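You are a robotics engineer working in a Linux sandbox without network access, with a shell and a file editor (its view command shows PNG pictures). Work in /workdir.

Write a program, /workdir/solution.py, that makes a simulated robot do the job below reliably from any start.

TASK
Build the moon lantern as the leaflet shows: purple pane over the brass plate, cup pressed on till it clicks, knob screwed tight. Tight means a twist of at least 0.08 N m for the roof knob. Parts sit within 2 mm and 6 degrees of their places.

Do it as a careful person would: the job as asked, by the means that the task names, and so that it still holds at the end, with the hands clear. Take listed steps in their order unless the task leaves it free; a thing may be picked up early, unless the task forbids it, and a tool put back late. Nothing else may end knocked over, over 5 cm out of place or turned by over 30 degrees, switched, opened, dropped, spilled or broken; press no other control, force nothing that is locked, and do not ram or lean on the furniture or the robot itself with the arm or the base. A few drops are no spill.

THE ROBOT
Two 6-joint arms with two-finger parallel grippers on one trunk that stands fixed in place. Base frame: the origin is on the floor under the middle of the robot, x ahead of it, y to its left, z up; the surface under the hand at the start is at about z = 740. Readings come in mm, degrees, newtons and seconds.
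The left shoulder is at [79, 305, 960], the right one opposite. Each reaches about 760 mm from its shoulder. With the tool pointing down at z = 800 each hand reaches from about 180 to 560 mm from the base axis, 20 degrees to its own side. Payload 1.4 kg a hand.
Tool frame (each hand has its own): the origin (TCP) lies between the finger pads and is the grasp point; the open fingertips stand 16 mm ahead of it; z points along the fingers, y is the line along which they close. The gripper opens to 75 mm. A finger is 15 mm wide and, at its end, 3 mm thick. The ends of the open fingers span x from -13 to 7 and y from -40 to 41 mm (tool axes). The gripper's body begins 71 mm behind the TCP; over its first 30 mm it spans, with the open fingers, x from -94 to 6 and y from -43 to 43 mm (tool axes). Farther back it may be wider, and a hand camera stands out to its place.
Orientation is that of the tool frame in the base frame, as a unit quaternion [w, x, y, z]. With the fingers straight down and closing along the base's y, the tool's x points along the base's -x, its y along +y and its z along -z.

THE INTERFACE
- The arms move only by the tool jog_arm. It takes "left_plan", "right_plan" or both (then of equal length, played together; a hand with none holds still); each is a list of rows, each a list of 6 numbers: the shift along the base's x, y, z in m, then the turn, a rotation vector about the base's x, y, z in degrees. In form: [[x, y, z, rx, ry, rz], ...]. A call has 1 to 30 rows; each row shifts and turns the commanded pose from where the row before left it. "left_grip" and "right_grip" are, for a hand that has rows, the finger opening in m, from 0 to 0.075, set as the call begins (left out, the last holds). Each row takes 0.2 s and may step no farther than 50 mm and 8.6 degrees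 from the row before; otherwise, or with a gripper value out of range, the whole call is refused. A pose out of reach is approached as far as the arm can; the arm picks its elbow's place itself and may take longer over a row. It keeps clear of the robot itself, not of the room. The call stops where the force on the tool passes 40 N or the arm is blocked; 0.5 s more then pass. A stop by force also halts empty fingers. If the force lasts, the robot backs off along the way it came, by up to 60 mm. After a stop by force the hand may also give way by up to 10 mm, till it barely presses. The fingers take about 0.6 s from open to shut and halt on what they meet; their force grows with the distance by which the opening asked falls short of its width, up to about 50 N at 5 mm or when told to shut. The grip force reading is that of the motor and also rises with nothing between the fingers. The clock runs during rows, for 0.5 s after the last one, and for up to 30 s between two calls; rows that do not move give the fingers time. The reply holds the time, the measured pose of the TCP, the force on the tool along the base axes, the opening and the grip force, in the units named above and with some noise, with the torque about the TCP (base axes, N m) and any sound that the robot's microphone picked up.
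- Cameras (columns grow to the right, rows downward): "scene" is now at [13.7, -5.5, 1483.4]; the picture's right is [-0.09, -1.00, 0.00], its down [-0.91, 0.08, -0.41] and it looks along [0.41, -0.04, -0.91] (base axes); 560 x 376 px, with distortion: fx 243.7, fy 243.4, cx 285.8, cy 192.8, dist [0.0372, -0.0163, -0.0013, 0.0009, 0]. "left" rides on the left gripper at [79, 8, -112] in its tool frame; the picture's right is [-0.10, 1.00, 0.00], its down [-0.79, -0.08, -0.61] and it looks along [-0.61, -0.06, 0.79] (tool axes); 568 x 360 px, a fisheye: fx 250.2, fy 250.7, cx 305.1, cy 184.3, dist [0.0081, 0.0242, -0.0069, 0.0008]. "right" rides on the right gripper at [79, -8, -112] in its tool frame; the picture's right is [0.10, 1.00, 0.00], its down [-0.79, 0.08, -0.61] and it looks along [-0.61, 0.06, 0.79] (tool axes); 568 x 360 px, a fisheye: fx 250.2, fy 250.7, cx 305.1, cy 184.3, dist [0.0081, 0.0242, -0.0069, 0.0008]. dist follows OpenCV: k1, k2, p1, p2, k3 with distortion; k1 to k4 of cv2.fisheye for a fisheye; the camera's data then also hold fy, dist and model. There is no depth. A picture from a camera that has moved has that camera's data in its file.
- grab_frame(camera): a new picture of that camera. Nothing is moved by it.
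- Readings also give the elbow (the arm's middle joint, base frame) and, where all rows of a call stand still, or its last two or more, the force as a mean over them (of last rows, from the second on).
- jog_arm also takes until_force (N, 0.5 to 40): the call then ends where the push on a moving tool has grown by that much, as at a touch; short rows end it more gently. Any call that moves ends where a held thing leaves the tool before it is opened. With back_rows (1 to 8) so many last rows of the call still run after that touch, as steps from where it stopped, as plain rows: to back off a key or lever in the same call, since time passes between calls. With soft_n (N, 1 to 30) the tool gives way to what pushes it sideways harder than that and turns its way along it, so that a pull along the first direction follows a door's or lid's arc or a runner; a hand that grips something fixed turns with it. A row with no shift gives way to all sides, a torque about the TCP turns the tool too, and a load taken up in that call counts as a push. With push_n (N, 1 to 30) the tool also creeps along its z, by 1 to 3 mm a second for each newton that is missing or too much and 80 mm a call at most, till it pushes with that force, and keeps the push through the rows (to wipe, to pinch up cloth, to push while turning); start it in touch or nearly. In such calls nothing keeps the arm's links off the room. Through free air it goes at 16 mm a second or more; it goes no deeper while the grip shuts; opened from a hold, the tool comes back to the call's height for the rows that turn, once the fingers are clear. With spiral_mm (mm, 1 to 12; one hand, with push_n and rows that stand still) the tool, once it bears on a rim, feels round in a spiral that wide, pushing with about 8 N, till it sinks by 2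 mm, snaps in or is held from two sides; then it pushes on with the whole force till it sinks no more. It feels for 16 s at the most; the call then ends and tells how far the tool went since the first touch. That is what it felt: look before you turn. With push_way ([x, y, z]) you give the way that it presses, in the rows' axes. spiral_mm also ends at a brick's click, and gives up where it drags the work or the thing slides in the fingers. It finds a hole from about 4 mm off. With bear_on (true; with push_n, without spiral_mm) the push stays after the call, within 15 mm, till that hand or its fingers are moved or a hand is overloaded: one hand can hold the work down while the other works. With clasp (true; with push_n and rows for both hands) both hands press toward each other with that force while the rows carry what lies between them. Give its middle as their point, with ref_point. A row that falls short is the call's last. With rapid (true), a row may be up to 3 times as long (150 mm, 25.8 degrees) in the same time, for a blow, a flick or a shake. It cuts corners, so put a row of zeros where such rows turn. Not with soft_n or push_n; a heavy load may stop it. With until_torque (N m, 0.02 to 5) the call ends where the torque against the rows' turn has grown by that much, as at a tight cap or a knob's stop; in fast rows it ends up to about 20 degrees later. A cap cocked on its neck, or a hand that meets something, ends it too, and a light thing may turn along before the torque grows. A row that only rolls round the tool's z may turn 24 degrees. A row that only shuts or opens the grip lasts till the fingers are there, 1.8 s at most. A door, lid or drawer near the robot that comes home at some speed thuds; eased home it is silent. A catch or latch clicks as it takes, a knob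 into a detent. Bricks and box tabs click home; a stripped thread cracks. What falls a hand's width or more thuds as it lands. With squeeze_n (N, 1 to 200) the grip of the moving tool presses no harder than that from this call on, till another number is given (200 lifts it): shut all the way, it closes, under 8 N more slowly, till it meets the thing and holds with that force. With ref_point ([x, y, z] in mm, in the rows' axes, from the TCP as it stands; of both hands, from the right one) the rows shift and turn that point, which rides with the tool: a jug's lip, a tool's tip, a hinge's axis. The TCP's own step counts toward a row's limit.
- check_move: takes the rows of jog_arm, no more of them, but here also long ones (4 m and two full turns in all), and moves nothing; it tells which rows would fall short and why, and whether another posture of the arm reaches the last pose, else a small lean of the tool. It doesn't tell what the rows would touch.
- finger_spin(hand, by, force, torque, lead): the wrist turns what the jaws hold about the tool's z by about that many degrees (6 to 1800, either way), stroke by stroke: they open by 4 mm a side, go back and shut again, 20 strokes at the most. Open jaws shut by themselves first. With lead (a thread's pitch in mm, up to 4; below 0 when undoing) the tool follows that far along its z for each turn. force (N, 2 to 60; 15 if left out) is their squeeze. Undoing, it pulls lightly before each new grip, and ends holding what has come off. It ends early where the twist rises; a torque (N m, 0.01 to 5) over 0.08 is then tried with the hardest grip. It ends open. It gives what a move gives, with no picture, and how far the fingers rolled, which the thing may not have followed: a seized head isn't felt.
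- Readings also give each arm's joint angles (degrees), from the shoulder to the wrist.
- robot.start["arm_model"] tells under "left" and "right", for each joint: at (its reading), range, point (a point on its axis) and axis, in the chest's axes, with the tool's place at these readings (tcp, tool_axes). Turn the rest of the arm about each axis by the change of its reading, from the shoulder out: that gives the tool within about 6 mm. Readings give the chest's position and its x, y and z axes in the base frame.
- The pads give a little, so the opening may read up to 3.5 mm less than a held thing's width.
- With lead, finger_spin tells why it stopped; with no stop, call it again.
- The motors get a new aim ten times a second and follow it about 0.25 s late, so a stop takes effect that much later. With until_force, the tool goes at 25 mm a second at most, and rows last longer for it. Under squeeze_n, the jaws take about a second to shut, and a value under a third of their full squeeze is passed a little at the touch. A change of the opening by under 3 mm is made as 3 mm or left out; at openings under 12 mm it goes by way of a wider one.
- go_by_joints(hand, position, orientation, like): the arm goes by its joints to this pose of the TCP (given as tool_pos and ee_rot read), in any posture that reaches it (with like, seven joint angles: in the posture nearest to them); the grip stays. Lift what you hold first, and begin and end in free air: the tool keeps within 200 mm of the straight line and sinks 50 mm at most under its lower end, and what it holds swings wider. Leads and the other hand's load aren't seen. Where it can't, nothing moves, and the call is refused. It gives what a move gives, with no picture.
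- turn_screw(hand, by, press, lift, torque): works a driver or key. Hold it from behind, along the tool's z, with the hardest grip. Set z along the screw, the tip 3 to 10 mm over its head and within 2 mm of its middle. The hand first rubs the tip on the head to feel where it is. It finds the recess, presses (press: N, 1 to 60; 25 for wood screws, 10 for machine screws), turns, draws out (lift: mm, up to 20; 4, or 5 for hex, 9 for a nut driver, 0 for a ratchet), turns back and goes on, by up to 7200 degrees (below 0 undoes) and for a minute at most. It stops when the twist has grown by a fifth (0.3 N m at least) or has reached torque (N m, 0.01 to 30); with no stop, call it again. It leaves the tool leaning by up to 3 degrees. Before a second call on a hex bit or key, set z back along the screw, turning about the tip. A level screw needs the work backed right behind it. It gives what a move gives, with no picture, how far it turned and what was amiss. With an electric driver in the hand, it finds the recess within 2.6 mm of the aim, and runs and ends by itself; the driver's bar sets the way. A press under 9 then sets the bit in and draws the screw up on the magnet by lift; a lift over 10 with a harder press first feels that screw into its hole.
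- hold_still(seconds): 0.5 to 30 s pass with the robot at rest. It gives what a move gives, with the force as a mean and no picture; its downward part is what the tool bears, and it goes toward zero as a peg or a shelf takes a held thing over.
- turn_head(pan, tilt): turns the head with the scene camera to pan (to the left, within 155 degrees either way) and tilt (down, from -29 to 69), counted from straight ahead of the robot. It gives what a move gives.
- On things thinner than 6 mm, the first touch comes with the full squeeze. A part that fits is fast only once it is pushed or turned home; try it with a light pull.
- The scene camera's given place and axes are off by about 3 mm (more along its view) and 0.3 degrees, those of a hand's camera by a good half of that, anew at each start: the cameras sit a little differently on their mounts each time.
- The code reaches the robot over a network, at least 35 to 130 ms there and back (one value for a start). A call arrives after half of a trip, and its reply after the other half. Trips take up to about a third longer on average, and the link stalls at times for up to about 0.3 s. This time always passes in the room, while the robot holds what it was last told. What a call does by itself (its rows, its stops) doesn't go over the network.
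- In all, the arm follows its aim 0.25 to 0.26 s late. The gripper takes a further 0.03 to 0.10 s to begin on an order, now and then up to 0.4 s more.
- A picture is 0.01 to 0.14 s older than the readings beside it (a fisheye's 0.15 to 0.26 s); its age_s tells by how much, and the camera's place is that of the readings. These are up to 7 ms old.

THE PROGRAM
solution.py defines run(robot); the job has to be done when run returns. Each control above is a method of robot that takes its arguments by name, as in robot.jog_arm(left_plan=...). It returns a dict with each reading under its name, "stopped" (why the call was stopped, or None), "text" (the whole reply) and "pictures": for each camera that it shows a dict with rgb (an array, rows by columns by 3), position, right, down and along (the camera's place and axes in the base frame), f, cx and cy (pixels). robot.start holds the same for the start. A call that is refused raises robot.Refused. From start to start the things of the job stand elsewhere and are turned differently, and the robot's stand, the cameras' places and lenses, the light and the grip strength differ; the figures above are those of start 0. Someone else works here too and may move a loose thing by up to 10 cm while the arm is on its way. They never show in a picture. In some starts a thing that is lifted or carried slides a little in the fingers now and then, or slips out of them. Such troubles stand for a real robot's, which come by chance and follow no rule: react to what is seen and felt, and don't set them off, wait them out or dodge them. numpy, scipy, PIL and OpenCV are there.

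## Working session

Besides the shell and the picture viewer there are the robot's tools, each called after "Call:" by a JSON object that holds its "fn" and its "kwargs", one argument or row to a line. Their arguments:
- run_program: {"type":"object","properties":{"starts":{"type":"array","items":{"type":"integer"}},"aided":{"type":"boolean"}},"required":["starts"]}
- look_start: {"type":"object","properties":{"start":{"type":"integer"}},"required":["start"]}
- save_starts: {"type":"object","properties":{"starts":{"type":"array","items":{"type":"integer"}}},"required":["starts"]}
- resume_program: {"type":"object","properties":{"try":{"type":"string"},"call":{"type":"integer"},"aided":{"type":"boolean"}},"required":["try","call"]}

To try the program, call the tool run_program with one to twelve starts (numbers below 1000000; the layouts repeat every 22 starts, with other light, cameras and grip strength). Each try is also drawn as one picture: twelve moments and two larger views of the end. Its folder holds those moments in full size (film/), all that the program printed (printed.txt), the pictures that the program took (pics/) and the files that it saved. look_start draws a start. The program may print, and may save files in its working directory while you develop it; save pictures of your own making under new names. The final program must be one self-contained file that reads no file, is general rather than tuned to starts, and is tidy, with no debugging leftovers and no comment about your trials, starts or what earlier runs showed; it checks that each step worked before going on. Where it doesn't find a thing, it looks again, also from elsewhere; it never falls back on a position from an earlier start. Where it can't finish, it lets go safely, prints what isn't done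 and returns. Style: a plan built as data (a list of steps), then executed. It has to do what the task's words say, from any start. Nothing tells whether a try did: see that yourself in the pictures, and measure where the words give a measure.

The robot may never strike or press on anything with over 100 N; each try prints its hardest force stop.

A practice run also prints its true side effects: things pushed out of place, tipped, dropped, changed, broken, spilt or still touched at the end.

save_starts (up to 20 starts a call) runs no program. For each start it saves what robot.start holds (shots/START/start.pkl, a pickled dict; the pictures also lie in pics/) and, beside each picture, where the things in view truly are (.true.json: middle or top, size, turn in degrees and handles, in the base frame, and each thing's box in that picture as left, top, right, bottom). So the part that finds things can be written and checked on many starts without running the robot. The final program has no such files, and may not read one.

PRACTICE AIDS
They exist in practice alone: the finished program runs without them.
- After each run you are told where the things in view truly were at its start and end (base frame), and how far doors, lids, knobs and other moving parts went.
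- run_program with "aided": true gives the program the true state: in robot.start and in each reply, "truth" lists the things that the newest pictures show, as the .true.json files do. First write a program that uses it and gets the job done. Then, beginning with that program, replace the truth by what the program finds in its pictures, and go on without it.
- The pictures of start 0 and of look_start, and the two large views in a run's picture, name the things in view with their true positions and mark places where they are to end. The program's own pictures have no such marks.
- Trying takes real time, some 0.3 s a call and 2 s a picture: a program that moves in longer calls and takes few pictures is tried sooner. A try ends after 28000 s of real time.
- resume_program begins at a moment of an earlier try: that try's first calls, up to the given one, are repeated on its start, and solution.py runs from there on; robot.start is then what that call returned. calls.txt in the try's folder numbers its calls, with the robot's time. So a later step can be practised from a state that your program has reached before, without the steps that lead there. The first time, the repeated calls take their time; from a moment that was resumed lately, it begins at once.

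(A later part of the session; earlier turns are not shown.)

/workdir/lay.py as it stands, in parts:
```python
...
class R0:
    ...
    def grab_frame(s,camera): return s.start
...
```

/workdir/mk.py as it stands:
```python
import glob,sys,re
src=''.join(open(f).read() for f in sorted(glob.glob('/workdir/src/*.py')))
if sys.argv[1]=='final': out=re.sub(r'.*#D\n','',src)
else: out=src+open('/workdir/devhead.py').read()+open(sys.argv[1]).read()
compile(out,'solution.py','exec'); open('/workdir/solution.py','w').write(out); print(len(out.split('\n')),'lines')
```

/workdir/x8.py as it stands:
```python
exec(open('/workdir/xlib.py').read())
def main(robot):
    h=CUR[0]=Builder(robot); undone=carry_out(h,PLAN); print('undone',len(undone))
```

```bash
cd /workdir && cat src/g_plan.py
```

```text
# ---------------------------------------------------------------- room to move

FINGER_SKIN = [(side, shape.skin(8)) for side, shape in FINGERS]
PALM_SKIN, CAMERA_SKIN = PALM.skin(16), CAMERA.skin(16)
SKINS = {name: shape_of(name).skin(25 if name in FIXTURES else 10) for name in NAMES}
KNUCKLES = np.array([[-94, 0, -63], [100, 0, -100], [95, 0, -135]])  # the corners of a hand that a lean brings lowest
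BULGES = np.array([[90, 0, -125, 1], [-20, 0, -190, 1], [-70, 0, -190, 1]])  # the camera and the wrist
FAR = 30.0
LIFTS = np.radians([[0, -a, b, a - b - c, 0, 0] for a, b, c in
                    ((7, 0, 3), (14, 3, 5), (22, 8, 6), (32, 16, 6), (44, 28, 4), (20, 22, -10), (30, 5, 20))])
RISES = np.array([shift(z=60), shift(z=130), shift(40, 0, 170)])


class Room:
    """The room that an arm has among the things, with its fingers at some width and perhaps with a load."""

    def __init__(self, belief, hand, width, load=None, skip=(), extra=(), other=True):
        self.belief, self.hand, self.chain = belief, hand, belief.arms[hand].chain
        self.bodies = [(np.eye(4), STAND), *belief.bodies(skip), *extra]
        if other:
            self.bodies += belief.arm_bodies(HANDS[hand == "left"])
        self.backs = [inv(place) for place, _ in self.bodies]
        parts = [(skin + [0, side * width / 2, 0], 0) for side, skin in FINGER_SKIN]
        parts += [(PALM_SKIN, 4), (apply(belief.arms[hand].mount, CAMERA_SKIN), 4)] + ([(load, 0)] if load is not None else [])
        self.skin = np.vstack([points for points, _ in parts])
        self.margin = np.concatenate([np.full(len(points), margin) for points, margin in parts] + [np.full(12, 50)])

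    def clearance(self, postures):
        joints, _, tools = self.belief.links(self.hand, postures)
        links = [joints[:, k] + share * (joints[:, k + 1] - joints[:, k])
                 for k, count in ((2, 9), (3, 3)) for share in np.linspace(0, 1, count)]
        points = np.concatenate([self.skin @ tools[:, :3, :3].swapaxes(1, 2) + tools[:, None, :3, 3], np.stack(links, 1)], 1)
        least = np.minimum((points[..., 2] - self.margin).min(1) - TABLE, FAR)
        low, high = points.min(1) - FAR - 20, points.max(1) + FAR + 20
        for (place, shape), back in zip(self.bodies, self.backs):
            corners = apply(place, np.vstack(shape.corners))
            near = np.flatnonzero(((corners.min(0) < high) & (corners.max(0) > low)).all(1))
            if len(near):
                local = apply(back, points[near])
                rows, columns = np.nonzero((np.abs(local - shape.middle) - (shape.box[1] - shape.middle)).max(2) < FAR + self.margin)
                np.minimum.at(least, near[rows], shape.distance(local[rows, columns]) - self.margin[columns])
        return least

    def lifts(self, posture):
        """Ways up from a posture: none, by the shoulder, or straight up."""
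        straight, room = self.chain.solve(RISES @ self.chain.tool(posture))
        return [[]] + [[via] for via in (*(posture + LIFTS), *straight[room > 3]) if self.chain.room(via) > 2]

    def path(self, start, goal, want=22.0):
        """A short way by straight joint moves that keeps clear of everything, and by how much it misses that."""
        ends = self.clearance(np.array([start, goal]))
        tips = self.chain.tool(np.array([start, goal]))[:, :3, 3]
        known = {}

        def shortfall(a, b):
            key = a.tobytes() + b.tobytes()
            if key not in known:
                postures = np.linspace(a, b, 2 + int(np.abs(b - a) @ [18, 18, 14, 9, 7, 5]))
                gone = norm(self.chain.tool(postures)[:, None, :3, 3] - tips, axis=2)
                need = np.minimum(want, (ends - 2 + 0.15 * gone).min(1))
                known[key] = max(0, (need - self.clearance(postures)).max())
            return known[key]

        ways = [[start, *a, *b, goal] for a in self.lifts(start) for b in self.lifts(goal)]
        ways.sort(key=lambda way: norm(np.diff(way, axis=0) * [2, 2, 1.5, 1, 0.5, 0.3], axis=1).sum())
        best = (np.inf, None)
        for way in ways:
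            miss = 0
            for a, b in sorted(zip(way, way[1:]), key=lambda leg: norm(leg[1] - leg[0])):
                miss = max(miss, shortfall(a, b))
                if miss >= best[0]:
                    break
            best = min(best, (miss, way[1:]), key=lambda option: option[0])
            if best[0] == 0:
                break
        return best[1], best[0]


# ---------------------------------------------------------------- grasps

ROUND, SQUARE, LEANS = range(0, 360, 15), range(0, 360, 90), (-12, 0, 10, 20, 30, 40, 45, 50)
SIDEWAYS = [side * lean for side in (1, -1) for lean in (45, 53, 60, 75, 90, 105, 120, 135)]
STAND_OFF = 8.0
LOOSE = 6.0  # a grasp that costs this much or more only serves to move a thing about


def grasps(points, turns, leans=LEANS, back=0.0):
    """Tool poses in a thing's frame, each with its cost, from points with theirs."""
    return [(point @ turn(z=a) @ turn(y=180 - lean) @ shift(z=-back), cost + ((lean - 12) / 25) ** 2 * (not back))
            for point, cost in points for a in turns for lean in leans]


def heights(*levels, step):
    return [(shift(z=z), abs(z - levels[0]) / step) for z in levels]


def backing(skin, grasp):
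    """How far a tool has to draw back for its fingertips to be clear of the points of a thing."""
    points = apply(inv(grasp), skin)
    return float(26 - points[(points[:, 0] > -30) & (points[:, 0] < 16), 2].min())


class Grip:
    """How a thing is held: its width there, the fingers' room at each side, how far it is lifted out."""

    def __init__(self, skin, width, gap, lift, options):
        self.width, self.gap, self.lift = width, gap, lift
        self.poses, self.costs = map(np.array, zip(*options))
        self.firm = (self.costs < LOOSE) & (self.poses[:, 2, 2] < 0.1)
        self.approaches = np.array([grasp @ shift(z=-backing(skin, grasp) - STAND_OFF) for grasp in self.poses])


GRIPS = {
    "cup": Grip(SKINS["cup"], 44, 14, 15, grasps(heights(19, 22, step=10), ROUND)),
    "base": Grip(SKINS["cup"] + DECK * UP, 44, 14, 15, grasps(heights(DECK + 19, DECK + 22, step=10), ROUND)),
    "candle": Grip(SKINS["candle"], 36.5, 14, 15, grasps(heights(36, 44, step=10), ROUND)),
    "post": Grip(SKINS[POSTS[0]], 20, 9, 26, grasps(heights(58, 72, 88, step=30), SQUARE)),
    "pane": Grip(SKINS[PANES[0]], 4, 11, 30, grasps(heights(82, 76, 88, step=20), (0, 180))),
    "crown": Grip(SKINS["crown"], 30, 11, 15, grasps([(quarter @ shift(y=-45) @ point, cost) for quarter in QUARTERS
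                                                      for point, cost in heights(18, 20, step=6)], (0, 180))),
    "roof": Grip(SKINS["roof"], 27.7, 12, 15, grasps(heights(52, 55, step=10), SQUARE)),
    "knob": Grip(SKINS["knob"], 28, 12, 15, grasps(heights(13, step=1), range(0, 360, 30), [0] + SIDEWAYS, 7) + grasps(
        [(shift(z=15) @ turn(x=a), LOOSE + abs(a) / 40) for a in (-80, -50, -25, 25, 50, 80)], (0, 180), SIDEWAYS, 7)),
}
HANDLES = {kind(name): Grip(SKINS[name], GRIPS[kind(name)].width, GRIPS[kind(name)].gap, 0, grasps(heights(50, 65, step=30), turns))
           for name, turns in ((POSTS[0], SQUARE), (PANES[0], (0, 180)))}


def raised(poses, height):
    return poses + pose(np.zeros((3, 3)), height * UP) * [[1], [1], [1], [0]]


def skin_of(belief, name):
    """Points all over a thing and its contents, in its own frame."""
    return np.vstack([apply(inv(belief.pose(name)) @ belief.pose(n), SKINS[n]) for n in belief.family(name)])


def strain(belief, hand, *tools):
    """A cost for postures near the arm's limits, infinite beyond them."""
    total = 0
    for tool in tools:
        q, room = belief.solve(hand, tool)
        reach = np.hypot(tool[..., 0, 3] + 30, np.minimum(np.abs(tool[..., 1, 3]), 60))
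        over_stand = ((tool[..., ::2, :] @ BULGES.T).swapaxes(-1, -2) - STAND.box[1, ::2]).max(-1).min(-1)
        total = np.maximum(total, np.where((room > 2) & (reach > 225) & (over_stand > 30), 6 / np.maximum(room, 2) + (q[..., 4] / 0.8) ** 2, np.inf))
    return total


def squeeze_cost(room, tools):
    """A cost for how little room a hand has in these poses and on its way out of them."""
    least = np.minimum(*[room.clearance(room.belief.solve(room.hand, tools @ shift(z=-back))[0]) for back in (0, 30)])
    return np.where(least > 1.5, 3 / np.maximum(least, 1.5), np.inf)


def reach_costs(belief, grip, hand, places, rise, able=True):
    """For each place of a thing and each grasp: what it costs to hold it there, to raise it and to draw back."""
    if len(places) > 100:
        return np.vstack([reach_costs(belief, grip, hand, places[k:k + 100], rise, able) for k in range(0, len(places), 100)])
    axes = np.einsum("pi,gij->pgj", places[:, 2, :3], grip.poses[:, :3, :3])
    lowest = places[:, None, 2, 3] + places[:, 2, :3] @ grip.poses[:, :3, 3].T + (axes @ KNUCKLES.T).min(2)
    rows, columns = np.nonzero((np.abs(axes[..., 1]) < 0.2) & (axes[..., 2] < 0.1) & (lowest > TABLE + 6) & able)
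    tools, costs = places[rows] @ grip.poses[columns], np.full(axes.shape[:2], np.inf)
    costs[rows, columns] = strain(belief, hand, tools, raised(tools, rise), places[rows] @ grip.approaches[columns])
    return costs + (axes[..., 1] / 0.15) ** 2 + 2 * (1 + axes[..., 2]) ** 2


def pick_costs(belief, name, hand, grip=None, **scene):
    """The cost of each grasp of a thing where it is. A loaded hand has only the grasp that it has."""
    grip, place = grip or GRIPS[kind(name)], belief.pose(name)
    if name in belief.holder or hand in belief.holder.values():
        unlike = norm((grip.poses - inv(place) @ belief.tool(hand)) * [60, 60, 60, 1], axis=(1, 2))
        return np.where((unlike == unlike.min()) & (belief.holder.get(name) == hand), grip.costs, np.inf)
    costs = grip.costs + reach_costs(belief, grip, hand, place[None], grip.lift)[0]
    able = np.flatnonzero(np.isfinite(costs))
    if len(able):
        costs[able] += squeeze_cost(Room(belief, hand, grip.width + 2 * grip.gap, other=False, **scene), place @ grip.poses[able])
    return costs


def seat_costs(belief, name, hand, goals, able=True):
    """For each of a part's places in the lantern and each grasp: what it costs to set it in."""
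    grip = GRIPS[kind(name)]
    return reach_costs(belief, grip, hand, goals, FITS[kind(name)].entry + 20, able & grip.firm)


Transfer = namedtuple("Transfer", "cost hand grasp goal", defaults=(np.inf, None, None, None))


def best_transfer(belief, name, goals, onward=None, extra=()):
    """The cheapest way to take a thing to one of the goals.

    The goals are its places in the lantern, or, where their onward costs are given, places on the table."""
    grip, options, best = GRIPS[kind(name)], [], Transfer()
    for hand in HANDS:
        costs = pick_costs(belief, name, hand)
        if onward is None:
            total = costs + seat_costs(belief, name, hand, goals, np.isfinite(costs))
        else:
            total = costs + reach_costs(belief, grip, hand, goals, 20, np.isfinite(costs)) + onward[:, None]
        for flat in np.argsort(total, axis=None)[:200]:
            goal, grasp = np.unravel_index(flat, total.shape)
            options.append(Transfer(total[goal, grasp], hand, grip.poses[grasp], goal))
    for option in sorted(options, key=lambda option: option.cost):
        if option.cost + 0.6 >= best.cost:
            break
        goal = goals[option.goal]
        room = Room(belief, option.hand, grip.width + 12, skip=belief.family(name), extra=[(goal, shape_of(name)), *extra], other=False)
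        cost = option.cost + squeeze_cost(room, goal @ option.grasp[None])[0]
        if cost < best.cost:
            best = option._replace(cost=cost)
    return best


ARCS = np.array([[g for g, _ in grasps(heights(13, step=1), range(720, 0, -10), [lean], 7)] for lean in (0, 15, 30)])


def best_arc(belief, place):
    """The cheapest way to turn the knob: a transfer whose grasp is the run of grasps that one stroke goes through."""
    best = Transfer()
    for hand in HANDS:
        for lean, able in enumerate(strain(belief, hand, place @ ARCS, place @ ARCS @ shift(z=-20)) < 1.7):
            ends = np.flatnonzero(np.diff(np.r_[0, able, 0])).reshape(-1, 2)
            for first, last in ends[ends[:, 1] - ends[:, 0] > 4]:
                cost = 30 / min(last - first, 22) + 1.5 * lean
                if cost < best.cost:
                    best = Transfer(cost, hand, ARCS[lean, first:last][:22])
    return best


VIEWS = np.array([g for back in (80, 130) for g, _ in grasps(heights(0, step=1), ROUND, (0, 15, 30, 45), back)])


def viewpoints(belief, point, skip=()):
    """Hands and tool poses for a close and open view of a point: the best first, then ones well apart from it."""
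    options, tools = [], shift(*point) @ VIEWS
    bodies = [(place, shape, 3) for place, shape in [(np.eye(4), STAND), *belief.bodies(skip)]]
    for hand in HANDS:
        costs = strain(belief, hand, tools) + norm(VIEWS[:, :3, 3], axis=1) / 60 + 3 * (1 + VIEWS[:, 2, 2])
        able = np.flatnonzero(np.isfinite(costs))
        if len(able):
            clear = Room(belief, hand, 75, other=False).clearance(belief.solve(hand, tools[able])[0])
            options += [(costs[k] + 30 / c, hand, tools[k]) for k, c in zip(able, clear) if c > 20]
    eyes = []
    for _, hand, tool in sorted(options, key=lambda option: option[0]):
        eye = (tool @ belief.arms[hand].mount)[:3, 3]
        if all(norm(eye - other) > 90 for other in eyes) and not hidden(eye, point[None], bodies)[0]:
            eyes.append(eye)
            yield hand, tool


# ---------------------------------------------------------------- places on the table

def distance_map(bodies):
    """How far each cell of the grid is from the ground that the bodies cover."""
    free = np.ones(GRID[0].shape, np.uint8)
    for place, shape in bodies:
        cv2.fillConvexPoly(free, cv2.convexHull(cells_of(apply(place, np.vstack(shape.corners))).astype(np.int32)), 0)
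    return CELL * cv2.distanceTransform(free, cv2.DIST_L2, 5).clip(0, 1000)


def least_under(distances, places, name):
    """The least value of a map under a thing, for each of its places."""
    return value_at(distances, SKINS[name] @ places[:, :3, :3].swapaxes(1, 2) + places[:, None, :3, 3]).min(1)


def resting_places(belief, name, table, keep_out=(), count=50):
    """Poses in which a thing can be put down on free table, and a cost for how crowded each is."""
    radius = norm(np.vstack(shape_of(name).corners)[:, :2], axis=1).max() + 8 * (name == "knob")
    room = np.minimum(distance_map(belief.bodies(belief.family(name))), distance_map(keep_out) - 35) - radius
    spans = [np.hypot(GRID[0] - arm.chain.origin[0], GRID[1] - arm.chain.origin[1]) for arm in belief.arms.values()]
    crowding = np.where((room > 8) & (table > radius), 25 / np.clip(room, 8, 60), np.inf)
    merit = crowding + np.abs(np.minimum(*spans) - 370) / 100 + np.maximum(*spans) / 400 + np.maximum(270 - GRID[0], 0) / 20
    places, costs = [], []
    for _ in range(count):
        cell = np.unravel_index(merit.argmin(), merit.shape)
        if np.isfinite(merit[cell]):
            for rest, _, _ in RESTS[name]:
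                spot, centred = shift(GRID[0][cell], GRID[1][cell], TABLE), shift(*-apply(rest, shape_of(name).middle)[:2]) @ rest
                places += [spot @ turn(z=yaw) @ centred for yaw in range(0, 360, 30)]
                costs += [crowding[cell] + max(270 - GRID[0][cell], 0) / 30] * 12
            merit[np.hypot(GRID[0] - GRID[0][cell], GRID[1] - GRID[1][cell]) < 45] = np.inf
    return np.reshape(places, (-1, 4, 4)), np.array(costs)


def onward_costs(belief, name, places, crowding, home):
    """What it costs to get a thing home from each place, at once or by way of another; home has each grasp's cost there."""
    grip = GRIPS[kind(name)]
    there = np.hstack([reach_costs(belief, grip, hand, places, 20) + grip.costs for hand in HANDS]) + crowding[:, None]
    direct = (there + np.hstack(home)).min(1)
    return crowding + np.minimum(direct, 4 + (there + (there + direct[:, None]).min(0)).min(1))


def places_of(name, base):
    """A part's places in a lantern whose base has this pose."""
    parent, offsets = SEATS[name]
    return (base if parent == "base" else places_of(parent, base)[0]) @ offsets


def free_seats(belief, name):
    """Which of a part's places no other part has taken."""
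    parent, offsets = SEATS[name]
    taken = [belief.seat[n][0][:3, 3] for n in belief.children(parent) if kind(n) == kind(name) and n != name]
    return np.array([all(norm(offset[:3, 3] - other) > 10 for other in taken) for offset in offsets])


def fitting_costs(belief, names, sites):
    """For each of some like parts, each pose of the base and each place in it: the cost of the best hand and grasp.

    A grasp that is not to be had where the part is counts as dear, as the part or its rack can be moved first."""
    step = 1 + len(SEATS[names[0]][1]) // 8
    grip, goals, costs = GRIPS[kind(names[0])], sites[:, None] @ places_of(names[0], np.eye(4))[::step], []
    for hand in HANDS:
        nearer = (belief.pose(names[0])[1, 3] > 0) == (hand == "left")
        detour = 4 if names[0] in RESTS else 10 if nearer else np.inf
        picks = np.array([np.minimum(pick_costs(belief, name, hand), grip.costs + detour) for name in names])
        seats = seat_costs(belief, names[0], hand, goals.reshape(-1, 4, 4), np.isfinite(picks).any(0))
        costs.append((picks[:, None] + seats).min(2).reshape(len(names), len(sites), -1))
    return np.where(free_seats(belief, names[0])[::step], np.minimum(*costs).clip(0, 100), 1000)


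def building_costs(belief, names, sites):
    """What it costs to fit these parts, for each pose of the base."""
    total, posts = np.zeros(len(sites)), [name for name in names if name in POSTS]
    for name in set(names) - set(posts):
        total += fitting_costs(belief, [name], sites)[0].min(1)
    if posts:
        total += [costs[linear_sum_assignment(costs)].sum() for costs in fitting_costs(belief, posts, sites).swapaxes(0, 1)]
    return total


def clearing_costs(belief, name, places, table):
    """What it costs to stand a thing in each place: fixtures and the table's rim forbid, loose parts have to go first."""
    rim = least_under(table, places, name)
    costs = np.where(rim > 0, 10 / rim.clip(4, 40), np.inf)
    for other in set(belief.local) - set(belief.parent) - {name}:
        gap = least_under(distance_map([(belief.pose(other), shape_of(other))]), places, name)
        fixed = other in FIXTURES or other == "base"
        costs += np.where(gap > 10, 40 / gap.clip(4, 80), np.inf) if fixed else np.interp(gap, [15, 60], [3, 0])
    return costs


def lantern_sites(belief, table, parts):
    """The better poses for the base, its present one first, with what each costs to clear and to build on."""
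    here, yaws = belief.pose("base"), range(-45, 45, 15)
    spots = [shift(x, y, TABLE) for x in range(300, 480, 15) for y in range(-150, 151, 20)]
    sites = np.array([here] + [spot @ turn(z=yaw_of(here) + yaw) for spot in spots for yaw in yaws])
    costs = clearing_costs(belief, "base", sites, table) + np.abs(sites[:, 1, 3]) / 100
    costs[0] = min(costs[0], 10) - 3
    costs += np.repeat([best_arc(belief, places_of("knob", spot)[0]).cost for spot in [here] + spots], [1] + [len(yaws)] * len(spots))
    chosen = np.r_[0, 1 + np.argsort(costs[1:])[:200]]
    return sites[chosen], costs[chosen] + building_costs(belief, parts, sites[chosen])


NUDGES = [(shift(size * np.cos(a), size * np.sin(a)), turn(z=yaw), size / 40 + abs(yaw) / 25) for yaw in (0, -12, 12, -23, 23)
          for size, a in [(0, 0)] + [(size, a) for size in (20, 38) for a in np.radians([90, 135, 180, 225, 270])]]


def best_nudge(belief, name, rack, home, table):
    """Where, not far from its home, a rack is best slid to for a thing to come within reach, and the gain."""
    saved, base = belief.copy(), belief.pose("base")[None]
    places = np.array([belief.pose(rack)] + [move @ home @ spin for move, spin, _ in NUDGES])
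    costs = clearing_costs(belief, rack, places, table) + np.array([0] + [1 + cost for _, _, cost in NUDGES])
    costs[0] = min(costs[0], 10)
    for k in np.flatnonzero(np.isfinite(costs)):
        belief.put(rack, places[k], np.zeros(6))
        if name in belief.children(rack):
            costs[k] += building_costs(belief, belief.children(rack), base)[0]
        else:
            costs[k] += 2 * min(20, *[pick_costs(belief, name, hand).min() for hand in HANDS])
    belief.restore(saved)
    return places[costs.argmin()], costs[0] - costs.min()


def best_handle(belief, rack, place):
    """The best way to slide a rack to a place by a part that stands in it; the transfer's goal is that part."""
    best = Transfer()
    for name in belief.children(rack):
        grip, seat = HANDLES[kind(name)], belief.seat[name][0]
        for hand in HANDS:
            costs = pick_costs(belief, name, hand, grip) + reach_costs(belief, grip, hand, (place @ seat)[None], 0)[0]
            if costs.min() + norm(seat[:2, 3]) / 40 < best.cost:
                best = Transfer(costs.min() + norm(seat[:2, 3]) / 40, hand, grip.poses[costs.argmin()], name)
    return best
```

```bash
cd /workdir && ls; ls runs 2>/dev/null | tail -15; cat dev.py show.py
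```

```text
a1.pkl
a1.py
a2.pkl
a2.py
a3.py
a4.py
a5.py
a6.py
a7.py
a8.py
audit.py
bak
crop.py
dev.py
devhead.py
e1.py
e10.py
e11.py
e12.py
e13.py
e14.py
e2.py
e3.py
e4.py
e5.py
e6.py
e7.py
e8.py
e9.py
ed.py
explib.py
fr.py
fr2.py
fr3.py
fr4.py
jl.py
jr.py
jr_make.py
kin.py
lay.py
lg.py
mk.py
mont.py
o1.txt
o2.txt
pics
rs.sh
runs
shots
show.py
sol031.py
sol032.py
sol033.py
sol034.py
sol035.py
solution.py
src
st
start0
t1.py
t10.py
t11.py
t12.py
t13.py
t14.py
t15.py
t16.py
t17.py
t18.py
t19.py
t2.pkl
t2.py
t20.py
t21.py
t22.py
t23.py
t24.py
t25.py
t26.py
t27.py
t28.py
t29.py
t3.py
t30.py
t31.py
t32.py
t33.py
t34.py
t35.py
t36.py
t37.py
t38.pkl
t38.py
t39.py
t4.py
t40.py
t41.py
t42.py
t43.py
t44.py
t45.py
t46.py
t47.py
t48.pkl
t48.py
t49.py
t5.py
t50.py
t51.py
t6.pkl
t6.py
t7.pkl
t7.py
t8.py
t9.py
v
vis0.py
vis1.py
x1.py
x2.py
x3.py
x4.py
x5.py
x6.py
x7.py
x8.py
x9.py
xlib.py
034_start61
034_start62
034_start65
035_start71
035_start73
035_start74
035_start75
035_start78
035_start79
035_start80
035_start81
035_start82
035_start85
035_start86
035_start93
import glob,pickle,sys,time,io,contextlib,json
for f in sorted(glob.glob('/workdir/src/*.py')): exec(compile(open(f).read(),f,'exec'))
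_l0,_s0=Eyes.look,Eyes.sight
exec(open('/workdir/devhead.py').read()); Eyes.look,Eyes.sight=_l0,_s0
def note(*a): print(*[np.round(x,1).tolist() if isinstance(x,np.ndarray) else round(x,2) if isinstance(x,float) else x for x in a])
np.set_printoptions(precision=2,suppress=True,linewidth=220)
def save(n,im): cv2.imwrite('/workdir/v/'+n+'.png',np.ascontiguousarray(im[...,::-1]))
def rundir(r): return glob.glob(f'/workdir/runs/{r}*')[0]
def true_poses(truth):
    out={}; posts=[]; panes=[]
    for t in truth:
        n=t['name']; x,y,z=t['centre']; Y=turn(z=t['yaw'])
        if n=='roof knob': out['knob']=shift(x,y,z)@Y@turn(y=t['tilt'])@shift(z=-17.5)
        elif n=='grooved post': posts.append(shift(x,y,z-49)@Y)
        elif n=='lantern pane': panes.append(shift(x,y,z)@Y@turn(x=1)@shift(z=-49))
        elif n.split()[0] in('lantern','battery','candle','pane','post'): out[{'lantern base':'base','battery candle':'candle','lantern crown':'crown','lantern roof':'roof','candle cup':'cup','pane holder':'pane rack','post holder':'post rack'}[n]]=shift(x,y,t['foot_top_z'][0])@Y
    if len(posts)==4: out.update({f'post {i+1}':p for i,p in enumerate(posts)})
    if len(panes)==4: out.update(zip(('purple','orange','teal','yellow'),panes))
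    return out
def q2R(q): return Rotation.from_quat([q[1],q[2],q[3],q[0]]).as_matrix()
def overlay(sight,names=None,s=2,matches={}):
    p=sight.picture; b=sight.belief; im=cv2.resize((255*(p.rgb/255.)**.75).astype(np.uint8),None,fx=s,fy=s,interpolation=cv2.INTER_CUBIC); back=inv(b.camera(p.camera)[0])
    for n,o in sight.outlines(names or list(b.local)).items():
        u=(p.project(apply(back@b.pose(n),o.points))+.5)*s-.5
        for q,r in zip(u,o.rim): cv2.circle(im,tuple(np.round(q*16).astype(int)),10,(255,0,255) if r else (0,255,255),-1,cv2.LINE_AA,4)
        if n in matches: cv2.putText(im,'%.2f'%matches[n],tuple(u[u[:,1].argmin()].astype(int)),0,.5,(255,255,0) if matches[n]>.6 else (255,0,0),1,cv2.LINE_AA)
    return im
class Still:
    def __init__(s,cam,data): s.r={'pictures':{cam:data}}
    def grab_frame(s,camera): return s.r
def snap(r,call,cls=None):
    st,cam,data=pickle.load(open(rundir(r)+'/st/p%03d.pkl'%int(call),'rb')); return revive(cls or globals().get('Builder',Hands),Still(cam,data),pickle.loads(st)),cam
def marked(r,call): return revive(globals().get('Builder',Hands),None,pickle.load(open(rundir(r)+'/st/m%03d.pkl'%int(call),'rb')))
def upgrade(b):
    # old snapshot -> present state layout
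    n=Belief(b.arms)
    if n.block==b.block: return
    old=np.concatenate([np.arange(len(b.x))[s] for k,s in b.block.items() if k in n.block]); new=np.concatenate([np.arange(len(n.x))[n.block[k]] for k in b.block if k in n.block])
    n.x[new]=b.x[old]; n.cov[np.ix_(new,new)]=b.cov[np.ix_(old,old)]; b.x,b.cov,b.block,b.sizes=n.x,n.cov,n.block,n.sizes
_rv=revive
def revive(*a):
    h=_rv(*a); upgrade(h.belief); return h
# show.py run scale call[:x0,y0,x1,y1] ...   (refits from the saved state; call prefixed with r = raw)
from dev import *
sc=float(sys.argv[2]); ims=[]
for a in sys.argv[3:]:
    run=sys.argv[1]
    if '/' in a: run,a=a.split('/')
    c,_,box=a.partition(':'); h,cam=snap(run,c.lstrip('r'))
    if c[0]=='r': im=cv2.resize((255*(h.eyes.sight(cam).picture.rgb/255.)**.75).astype(np.uint8),None,fx=sc,fy=sc,interpolation=cv2.INTER_CUBIC)
    else: S=h.eyes.look(cam,420 if cam!='scene' else 1e4); im=overlay(S,s=sc,matches=S.matches)
    x0,y0,x1,y1=(int(float(v)*sc) for v in (box.split(',') if box else (0,0,560,360))); im=np.ascontiguousarray(im[y0:y1,x0:x1]); cv2.putText(im,a.split(':')[0],(3,15),0,.6,(0,255,0),2); ims.append(im)
H,W=max(i.shape[0] for i in ims),max(i.shape[1] for i in ims); ims=[np.pad(i,((0,H-i.shape[0]),(0,W-i.shape[1]),(0,0))) for i in ims]
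n=max(1,min(len(ims),1600//W))
while len(ims)%n: ims.append(ims[0]*0)
save('a',np.vstack([np.hstack(ims[i:i+n]) for i in range(0,len(ims),n)]))
```

```bash
cd /workdir && cat t51.py; ls runs/035_start86 runs/035_start86/st | head -40; grep -n -i "leant\|lean" -r runs/035_start86/*.txt | head; sed -n 405,450p runs/035_start86/calls.txt | cut -c1-260
```

```text
from dev import *
h,cam=snap('035_start86',418); b=h.belief; q=b.posture('left'); P,A,T=b.links('left',q); print(np.degrees(q),'\n',P.round(),'\n',T.round(2)); R=Room(b,'left',52,skip=['knob'],other=False); print(R.clearance(q[None]),STAND.box)
L=pickle.load(open('runs/035_start86/log.pkl','rb')); print(L[416][3]['left_elbow'],L[416][3]['left_contact_force'])
runs/035_start86:
calls.txt
film
film.png
log.pkl
notes.txt
pics
printed.txt
short.pkl
solution.py
st

runs/035_start86/st:
m013.pkl
m038.pkl
m057.pkl
m088.pkl
m111.pkl
m134.pkl
m167.pkl
m190.pkl
m230.pkl
m263.pkl
m292.pkl
m323.pkl
m349.pkl
m358.pkl
m384.pkl
m424.pkl
m443.pkl
m445.pkl
m451.pkl
m457.pkl
p004.pkl
p006.pkl
p008.pkl
p011.pkl
p013.pkl
p015.pkl
p017.pkl
runs/035_start86/notes.txt:345:[414]    >> jog_arm ['the left forearm leant on something, up to 7 N']
runs/035_start86/notes.txt:347:[415]    >> jog_arm ['the left forearm leant on something, up to 10 N']
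runs/035_start86/notes.txt:349:[416]    >> jog_arm ['the left forearm leant on something, up to 14 N']
runs/035_start86/notes.txt:351:[417]    >> jog_arm ['the left forearm leant on something, up to 18 N']
runs/035_start86/notes.txt:353:[419]    >> jog_arm ['the left forearm leant on something, up to 15 N']
runs/035_start86/notes.txt:356:[420]    >> jog_arm ['the left forearm leant on something, up to 14 N']
runs/035_start86/notes.txt:357:[421]    >> jog_arm ['the left forearm leant on something, up to 13 N']
405 911.4 s jog_arm
406 913.6 s jog_arm
407 913.7 s grab_frame
408 916.0 s jog_arm
409 916.1 s grab_frame
410 920.0 s jog_arm
411 920.0 s grab_frame
412 922.3 s jog_arm
413 922.3 s grab_frame
414 925.6 s jog_arm
415 928.9 s jog_arm
416 933.3 s jog_arm
417 937.7 s jog_arm
418 937.8 s grab_frame
419 939.0 s jog_arm
420 940.0 s jog_arm
421 943.0 s jog_arm
422 949.0 s jog_arm
423 950.0 s turn_head
424 950.1 s grab_frame
425 956.7 s jog_arm
426 956.8 s grab_frame
427 960.9 s jog_arm
428 961.0 s grab_frame
429 962.7 s jog_arm
430 962.8 s grab_frame
431 965.0 s jog_arm
432 965.0 s grab_frame
433 969.0 s jog_arm
434 969.1 s grab_frame
435 970.5 s jog_arm
436 972.5 s jog_arm
437 972.5 s grab_frame
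438 976.0 s jog_arm
439 976.9 s jog_arm
440 979.9 s jog_arm
441 984.9 s jog_arm
442 986.0 s turn_head
443 986.0 s grab_frame
444 987.5 s turn_head
445 987.6 s grab_frame
446 993.2 s jog_arm
447 993.3 s grab_frame
448 998.6 s jog_arm
449 1003.1 s jog_arm
450 1004.2 s turn_head
```

```bash
cd /workdir && grep -n "" runs/035_start86/notes.txt | tail -75 | cut -c1-220; cat devhead.py
```

```text
318:[377]      dip [[-0.1,0.3],[0.3,0.5]] [-2.3,-4.1]
319:[378]      dip [[0.6,-0.2],[1.1,0.1]] [-5.1,-7.5]
320:[379]    press 4 [-0.5,0.2,0.8,-1.1,1.2,0.1] base(298,-38,754/-80/0) pane(253,-46,811/100/0) pane(305,-83,811/10/0) pane(342,-30,811/100/0) pane(290,6,811/10/0) crow(298,-38,868/10/0) roof(298,-38,901/100/2)
321:[380]    press 4 [0.1,0.2,0.6,-1.1,1.2,0.0] base(298,-38,754/-80/0) pane(253,-46,811/100/0) pane(305,-83,811/10/0) pane(342,-30,811/100/0) pane(290,6,811/10/0) crow(298,-38,868/10/0) roof(298,-37,900/100/1)
322:[384]    confirm roof 0.91
323:[384]    error [0.3,0.1,0.1,-0.1,0.0,0.1]
324:[384]    after base(298,-38,754/-80/0) pane(253,-46,811/100/0) pane(305,-83,811/10/0) pane(342,-30,811/100/0) pane(290,6,811/10/0) crow(298,-38,868/10/0) roof(298,-38,899/100/0)
325:[384] ==== MARK put the roof on cpu 60
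326:[384] travel right [130.0,-560.0,1000.0] 2 0
327:[385] travel left [481.0,23.0,831.0] 1 0
328:[387] inspected knob [0.4,-0.9,-0.0] ['knob(500,11,754/-64/90)']
329:[387] PLAN knob inf None None
330:[387] RELAY knob 4.31 left [276.0,193.5,754.0] beat inf
331:[387] travel left [492.0,30.0,800.0] 1 0
332:[389] pick knob [6.0,1.4,2.4]
333:[394]   at [-0.5,-1.4,-0.2]
334:[396]   width 26.9
335:[398] travel left [276.0,182.0,779.0] 2 0
336:[402]    sink 6.97 -0.04
337:[403]    sink -0.04 -0.3
338:[407]    confirm knob 0.92
339:[407]    error [0.0,0.0,0.0,0.0,0.0,0.0]
340:[407] travel left [275.0,180.0,834.0] 1 0
341:[409] inspected knob [0.0,-1.0,-0.0] ['knob(277,177,754/0/90)']
342:[409] PLAN knob 3.11 left 75.0
343:[409] travel left [275.0,171.0,801.0] 1 0
344:[411] pick knob [0.2,0.2,-0.6]
345:[414]    >> jog_arm ['the left forearm leant on something, up to 7 N']
346:[414]   at [-9.5,8.0,-7.8]
347:[415]    >> jog_arm ['the left forearm leant on something, up to 10 N']
348:[415]   at [-9.2,11.1,-6.0]
349:[416]    >> jog_arm ['the left forearm leant on something, up to 14 N']
350:[416]   at [-9.7,10.8,-4.5]
351:[417]    >> jog_arm ['the left forearm leant on something, up to 18 N']
352:[417]   at [-9.3,10.8,-5.0]
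353:[419]    >> jog_arm ['the left forearm leant on something, up to 15 N']
354:[419]   width 23.1
355:[419] TROUBLE the fingers missed the knob 
356:[420]    >> jog_arm ['the left forearm leant on something, up to 14 N']
357:[421]    >> jog_arm ['the left forearm leant on something, up to 13 N']
358:[421] travel left [130.0,560.0,1000.0] 1 0
359:[422] TROUBLE the left arm was held up (None) 
360:[424] RECOVER {'pane rack': 0.89, 'post rack': 0.82, 'base': 0.78, 'knob': 0.79} None
361:[424] ==== MARK put the knob on cpu 68
362:[424] travel left [273.0,179.0,834.0] 1 0
363:[426] inspected knob [0.6,-0.8,0.0] ['knob(274,178,754/-144/90)']
364:[426] PLAN knob 3.11 left 75.0
365:[426] travel left [277.0,174.0,801.0] 1 0
366:[428] pick knob [-4.1,0.3,3.1]
367:[433]   at [0.3,-1.1,0.2]
368:[435]   width 26.6
369:[437] travel left [294.0,-31.0,966.0] 3 0
370:[438]    >> jog_arm ['stopped in row 6 (left hand): the held thing left the tool; the commanded pose is now the measured one']
371:[438] TROUBLE the left arm was held up (stopped in row 6 (left hand): the held thing left the tool; the commanded pose is now the measured one) 
372:[440] travel left [130.0,560.0,1000.0] 1 0
373:[443] RECOVER {'pane rack': 0.89, 'post rack': 0.83, 'base': 0.79} None
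374:[443] ==== MARK put the knob on cpu 71
375:[445] LOCATED knob scene [338.7,155.3,754.0]
376:[445] ==== MARK find the knob cpu 73
377:[445] travel left [339.0,155.0,834.0] 1 0
378:[447] inspected knob [-0.6,-0.8,-0.0] ['knob(341,151,752/-2/129)']
379:[447] PLAN knob inf None None
380:[447] RELAY knob inf None None beat inf
381:[447] TROUBLE the knob is out of reach 
382:[448] travel left [130.0,560.0,1000.0] 1 0
383:[451] RECOVER {'pane rack': 0.89, 'post rack': 0.83, 'base': 0.79, 'knob': 0.81} None
384:[451] ==== MARK put the knob on cpu 76
385:[451] travel left [340.0,153.0,834.0] 1 0
386:[453] inspected knob [-0.6,-0.8,0.0] ['knob(341,151,752/-2/129)']
387:[453] PLAN knob inf None None
388:[453] RELAY knob inf None None beat inf
389:[453] TROUBLE the knob is out of reach 
390:[454] travel left [130.0,560.0,1000.0] 1 0
391:[457] RECOVER {'pane rack': 0.9, 'post rack': 0.83, 'base': 0.79, 'knob': 0.83} None
392:[457] ==== MARK put the knob on cpu 79


# ---- dev
import pickle, time
LOG = []; SHORT = []
def note(*a):
    with open("notes.txt", "a") as f: print("[%d]" % CALLS[0], *[str(np.round(x, 1).tolist()).replace(" ", "") if isinstance(x, np.ndarray) else round(x, 2) if isinstance(x, float) else x for x in a], file=f)
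CALLS = [0]
class Rec:
    def __init__(s, r): s.r = r; s.start = r.start; s.Refused = r.Refused
    def __getattr__(s, n):
        def call(**kw):
            r = getattr(s.r, n)(**kw); CALLS[0] += 1
            LOG.append((CALLS[0], n, kw, {k: v for k, v in r.items() if k != "pictures"}))
            odd = [l for l in r["text"].split("\n") if not l.startswith(("left_", "right_", "chest", "head pan", "time_s", "left joints", "right joints", "stops so far"))]
            if odd and n != "grab_frame": note("   >>", n, odd)
            return r
        return call
def state(h):
    b = h.belief
    return dict(b={k: v for k, v in b.__dict__.items() if k != "arms"}, e={k: v for k, v in h.eyes.__dict__.items() if k not in ("robot", "belief")},
                a={n: {k: (v.__dict__ if k == "chain" else v) for k, v in a.__dict__.items() if k not in ("robot", "belief", "reply")} for n, a in h.arms.items()},
                h={k: v for k, v in h.__dict__.items() if k not in ("robot", "arms", "belief", "eyes")}, calls=CALLS[0])
def revive(cls, robot, st):
    h = cls.__new__(cls); h.robot = robot; h.arms = {}; h.__dict__.update(st["h"])
    h.belief = Belief.__new__(Belief); h.belief.__dict__.update(st["b"], arms=h.arms)
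    h.eyes = Eyes.__new__(Eyes); h.eyes.__dict__.update(st["e"], robot=robot, belief=h.belief)
    for n, d in st["a"].items():
        a = h.arms[n] = Arm.__new__(Arm); a.__dict__.update(d, robot=robot, belief=h.belief); a.chain = Chain.__new__(Chain); a.chain.__dict__.update(d["chain"])
    CALLS[0] = st["calls"]
    return h
CUR = [None]
def mark(tag):
    os.makedirs("st", exist_ok=True); pickle.dump(state(CUR[0]), open("st/m%03d.pkl" % CALLS[0], "wb")); note("==== MARK", tag, "cpu %d" % time.process_time())
_sight = Eyes.sight
def _s(self, camera, reply=None):
    if reply: return _sight(self, camera, reply)
    st = pickle.dumps(state(CUR[0])) if CUR[0] else None
    s = _sight(self, camera); p = s.picture
    if st:
        os.makedirs("st", exist_ok=True)
        pickle.dump((st, camera, dict(rgb=p.rgb, f=p.focal[0], fy=p.focal[1], cx=p.centre[0], cy=p.centre[1], dist=p.lens, model="fisheye" if p.fisheye else "", right=p.told[:3, 0], down=p.told[:3, 1], along=p.told[:3, 2], position=p.told[:3, 3])), open("st/p%03d.pkl" % CALLS[0], "wb"))
    return s
Eyes.sight = _s
_look = Eyes.look
def _l(self, *a, **k):
    s = _look(self, *a, **k); low = " ".join("%s %.2f(%.1f)" % (n, v, s.seen[n].share) for n, v in s.matches.items() if v < 0.45 and s.seen[n].share > .25)
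    if low: note("     low:", low)
    return s
Eyes.look = _l
def truths(reply,place,r=75):
    return ' '.join('%s(%s/%d/%d)'%(t['name'].split()[-1][:4],','.join('%d'%v for v in t['centre']),t['yaw'],t['tilt']) for t in reply.get('truth',[]) if norm(np.array(t['centre'][:2])-place[:2,3])<r and t['name'] not in('battery candle','candle cup') and (t['tilt'] or t['name']!='grooved post'))
```

```bash
cd /workdir && cat > solution.py <<'E'
def run(robot):
    r = robot.grab_frame(camera="scene")
    print(r["text"])
E
```

```text
(no output)
```

Call:
{"fn": "resume_program", "kwargs": {
  "try": "035_start86",
  "call": 417,
  "aided": true
}}

```text
start 86: the program ran to its end; ended at 938 s after 1 calls; force stops 0; side effects: ml knob is still touched; ml roof is still touched; picture: runs/036_start86/film.png
truly, at the start (base frame, mm): lantern base middle [363.0, -17.0, 754.0], turned -79.0 degrees; battery candle middle [414.0, 400.0, 771.0], turned -57.0 degrees; grooved post middle [392.0, 311.0, 809.0], turned -92.0 degrees; grooved post middle [390.0, 251.0, 809.0], turned -2.0 degrees; grooved post middle [388.0, 191.0, 809.0], turned -92.0 degrees; grooved post middle [386.0, 131.0, 809.0], turned -2.0 degrees; lantern pane middle [447.0, -378.0, 797.0], turned -92.0 degrees; lantern pane middle [335.0, -373.0, 797.0], turned -92.0 degrees; lantern pane middle [503.0, -380.0, 797.0], turned -92.0 degrees; lantern pane middle [391.0, -376.0, 797.0], turned -92.0 degrees; lantern crown middle [268.0, 357.0, 746.0], turned 175.0 degrees; lantern roof middle [425.0, -204.0, 773.0], turned 137.0 degrees; candle cup middle [534.0, -72.0, 750.0], turned -100.0 degrees; roof knob middle [500.0, 11.0, 754.0], turned -64.0 degrees; pane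 holder middle [421.0, -377.0, 752.0], turned -92.0 degrees; post holder middle [389.0, 221.0, 750.0], turned -92.0 degrees
truly, at the end (base frame, mm): lantern base middle [298.0, -38.0, 754.0], turned -80.0 degrees; battery candle middle [298.0, -38.0, 802.0], turned -119.0 degrees; grooved post middle [353.0, -76.0, 811.0], turned 100.0 degrees; grooved post middle [249.0, -2.0, 812.0], turned -80.0 degrees; grooved post middle [338.0, 13.0, 811.0], turned -170.0 degrees; grooved post middle [264.0, -91.0, 811.0], turned 9.0 degrees; lantern pane middle [256.0, -46.0, 811.0], turned 99.0 degrees; lantern pane middle [345.0, -31.0, 812.0], turned 99.0 degrees; lantern pane middle [293.0, 6.0, 813.0], turned 9.0 degrees; lantern crown middle [304.0, -39.0, 870.0], turned 8.0 degrees; lantern roof middle [305.0, -39.0, 901.0], turned 98.0 degrees; candle cup middle [298.0, -38.0, 772.0], turned -92.0 degrees; roof knob middle [277.0, 177.0, 754.0], turned 1.0 degrees; post holder middle [389.0, 221.0, 750.0], turned -92.0 degrees; leaflet middle [698.0, 65.0, 873.0], turned -93.0 degrees; pane holder middle [421.0, -377.0, 752.0], turned -92.0 degrees
taken
```

View /workdir/runs/036_start86/film.png

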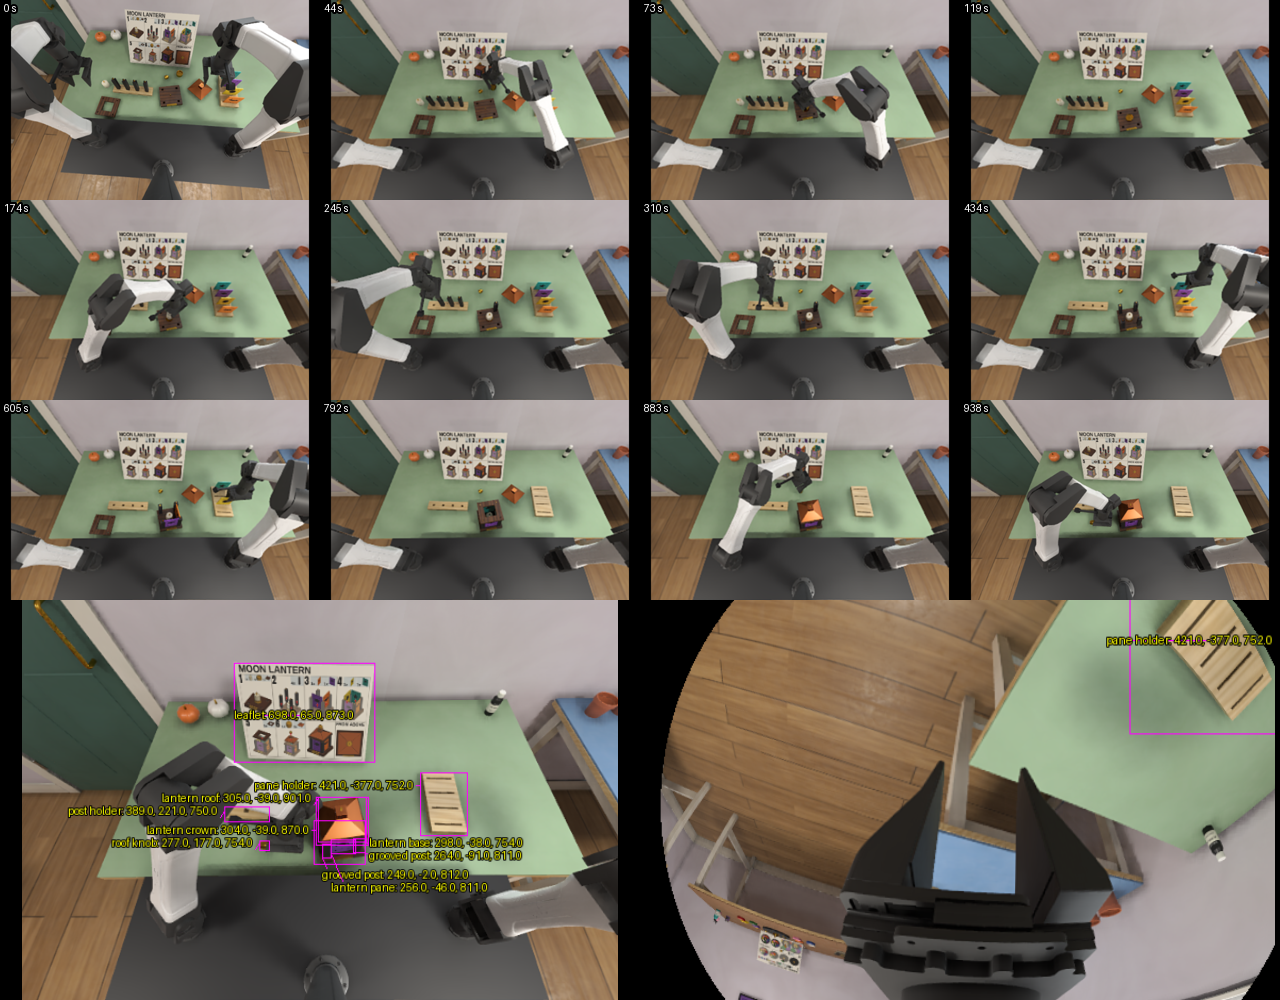

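```bash
cd /workdir && python mk.py x8.py; ls runs/036_start86/film runs/036_start86/pics; cat runs/036_start86/printed.txt | head -30
```

```text
2480 lines
runs/036_start86/film:
00_0s.png
01_44s.png
02_73s.png
03_119s.png
04_174s.png
05_245s.png
06_310s.png
07_434s.png
08_605s.png
09_792s.png
10_883s.png
11_938s.png

runs/036_start86/pics:
471_scene.json
471_scene.png
taken
```

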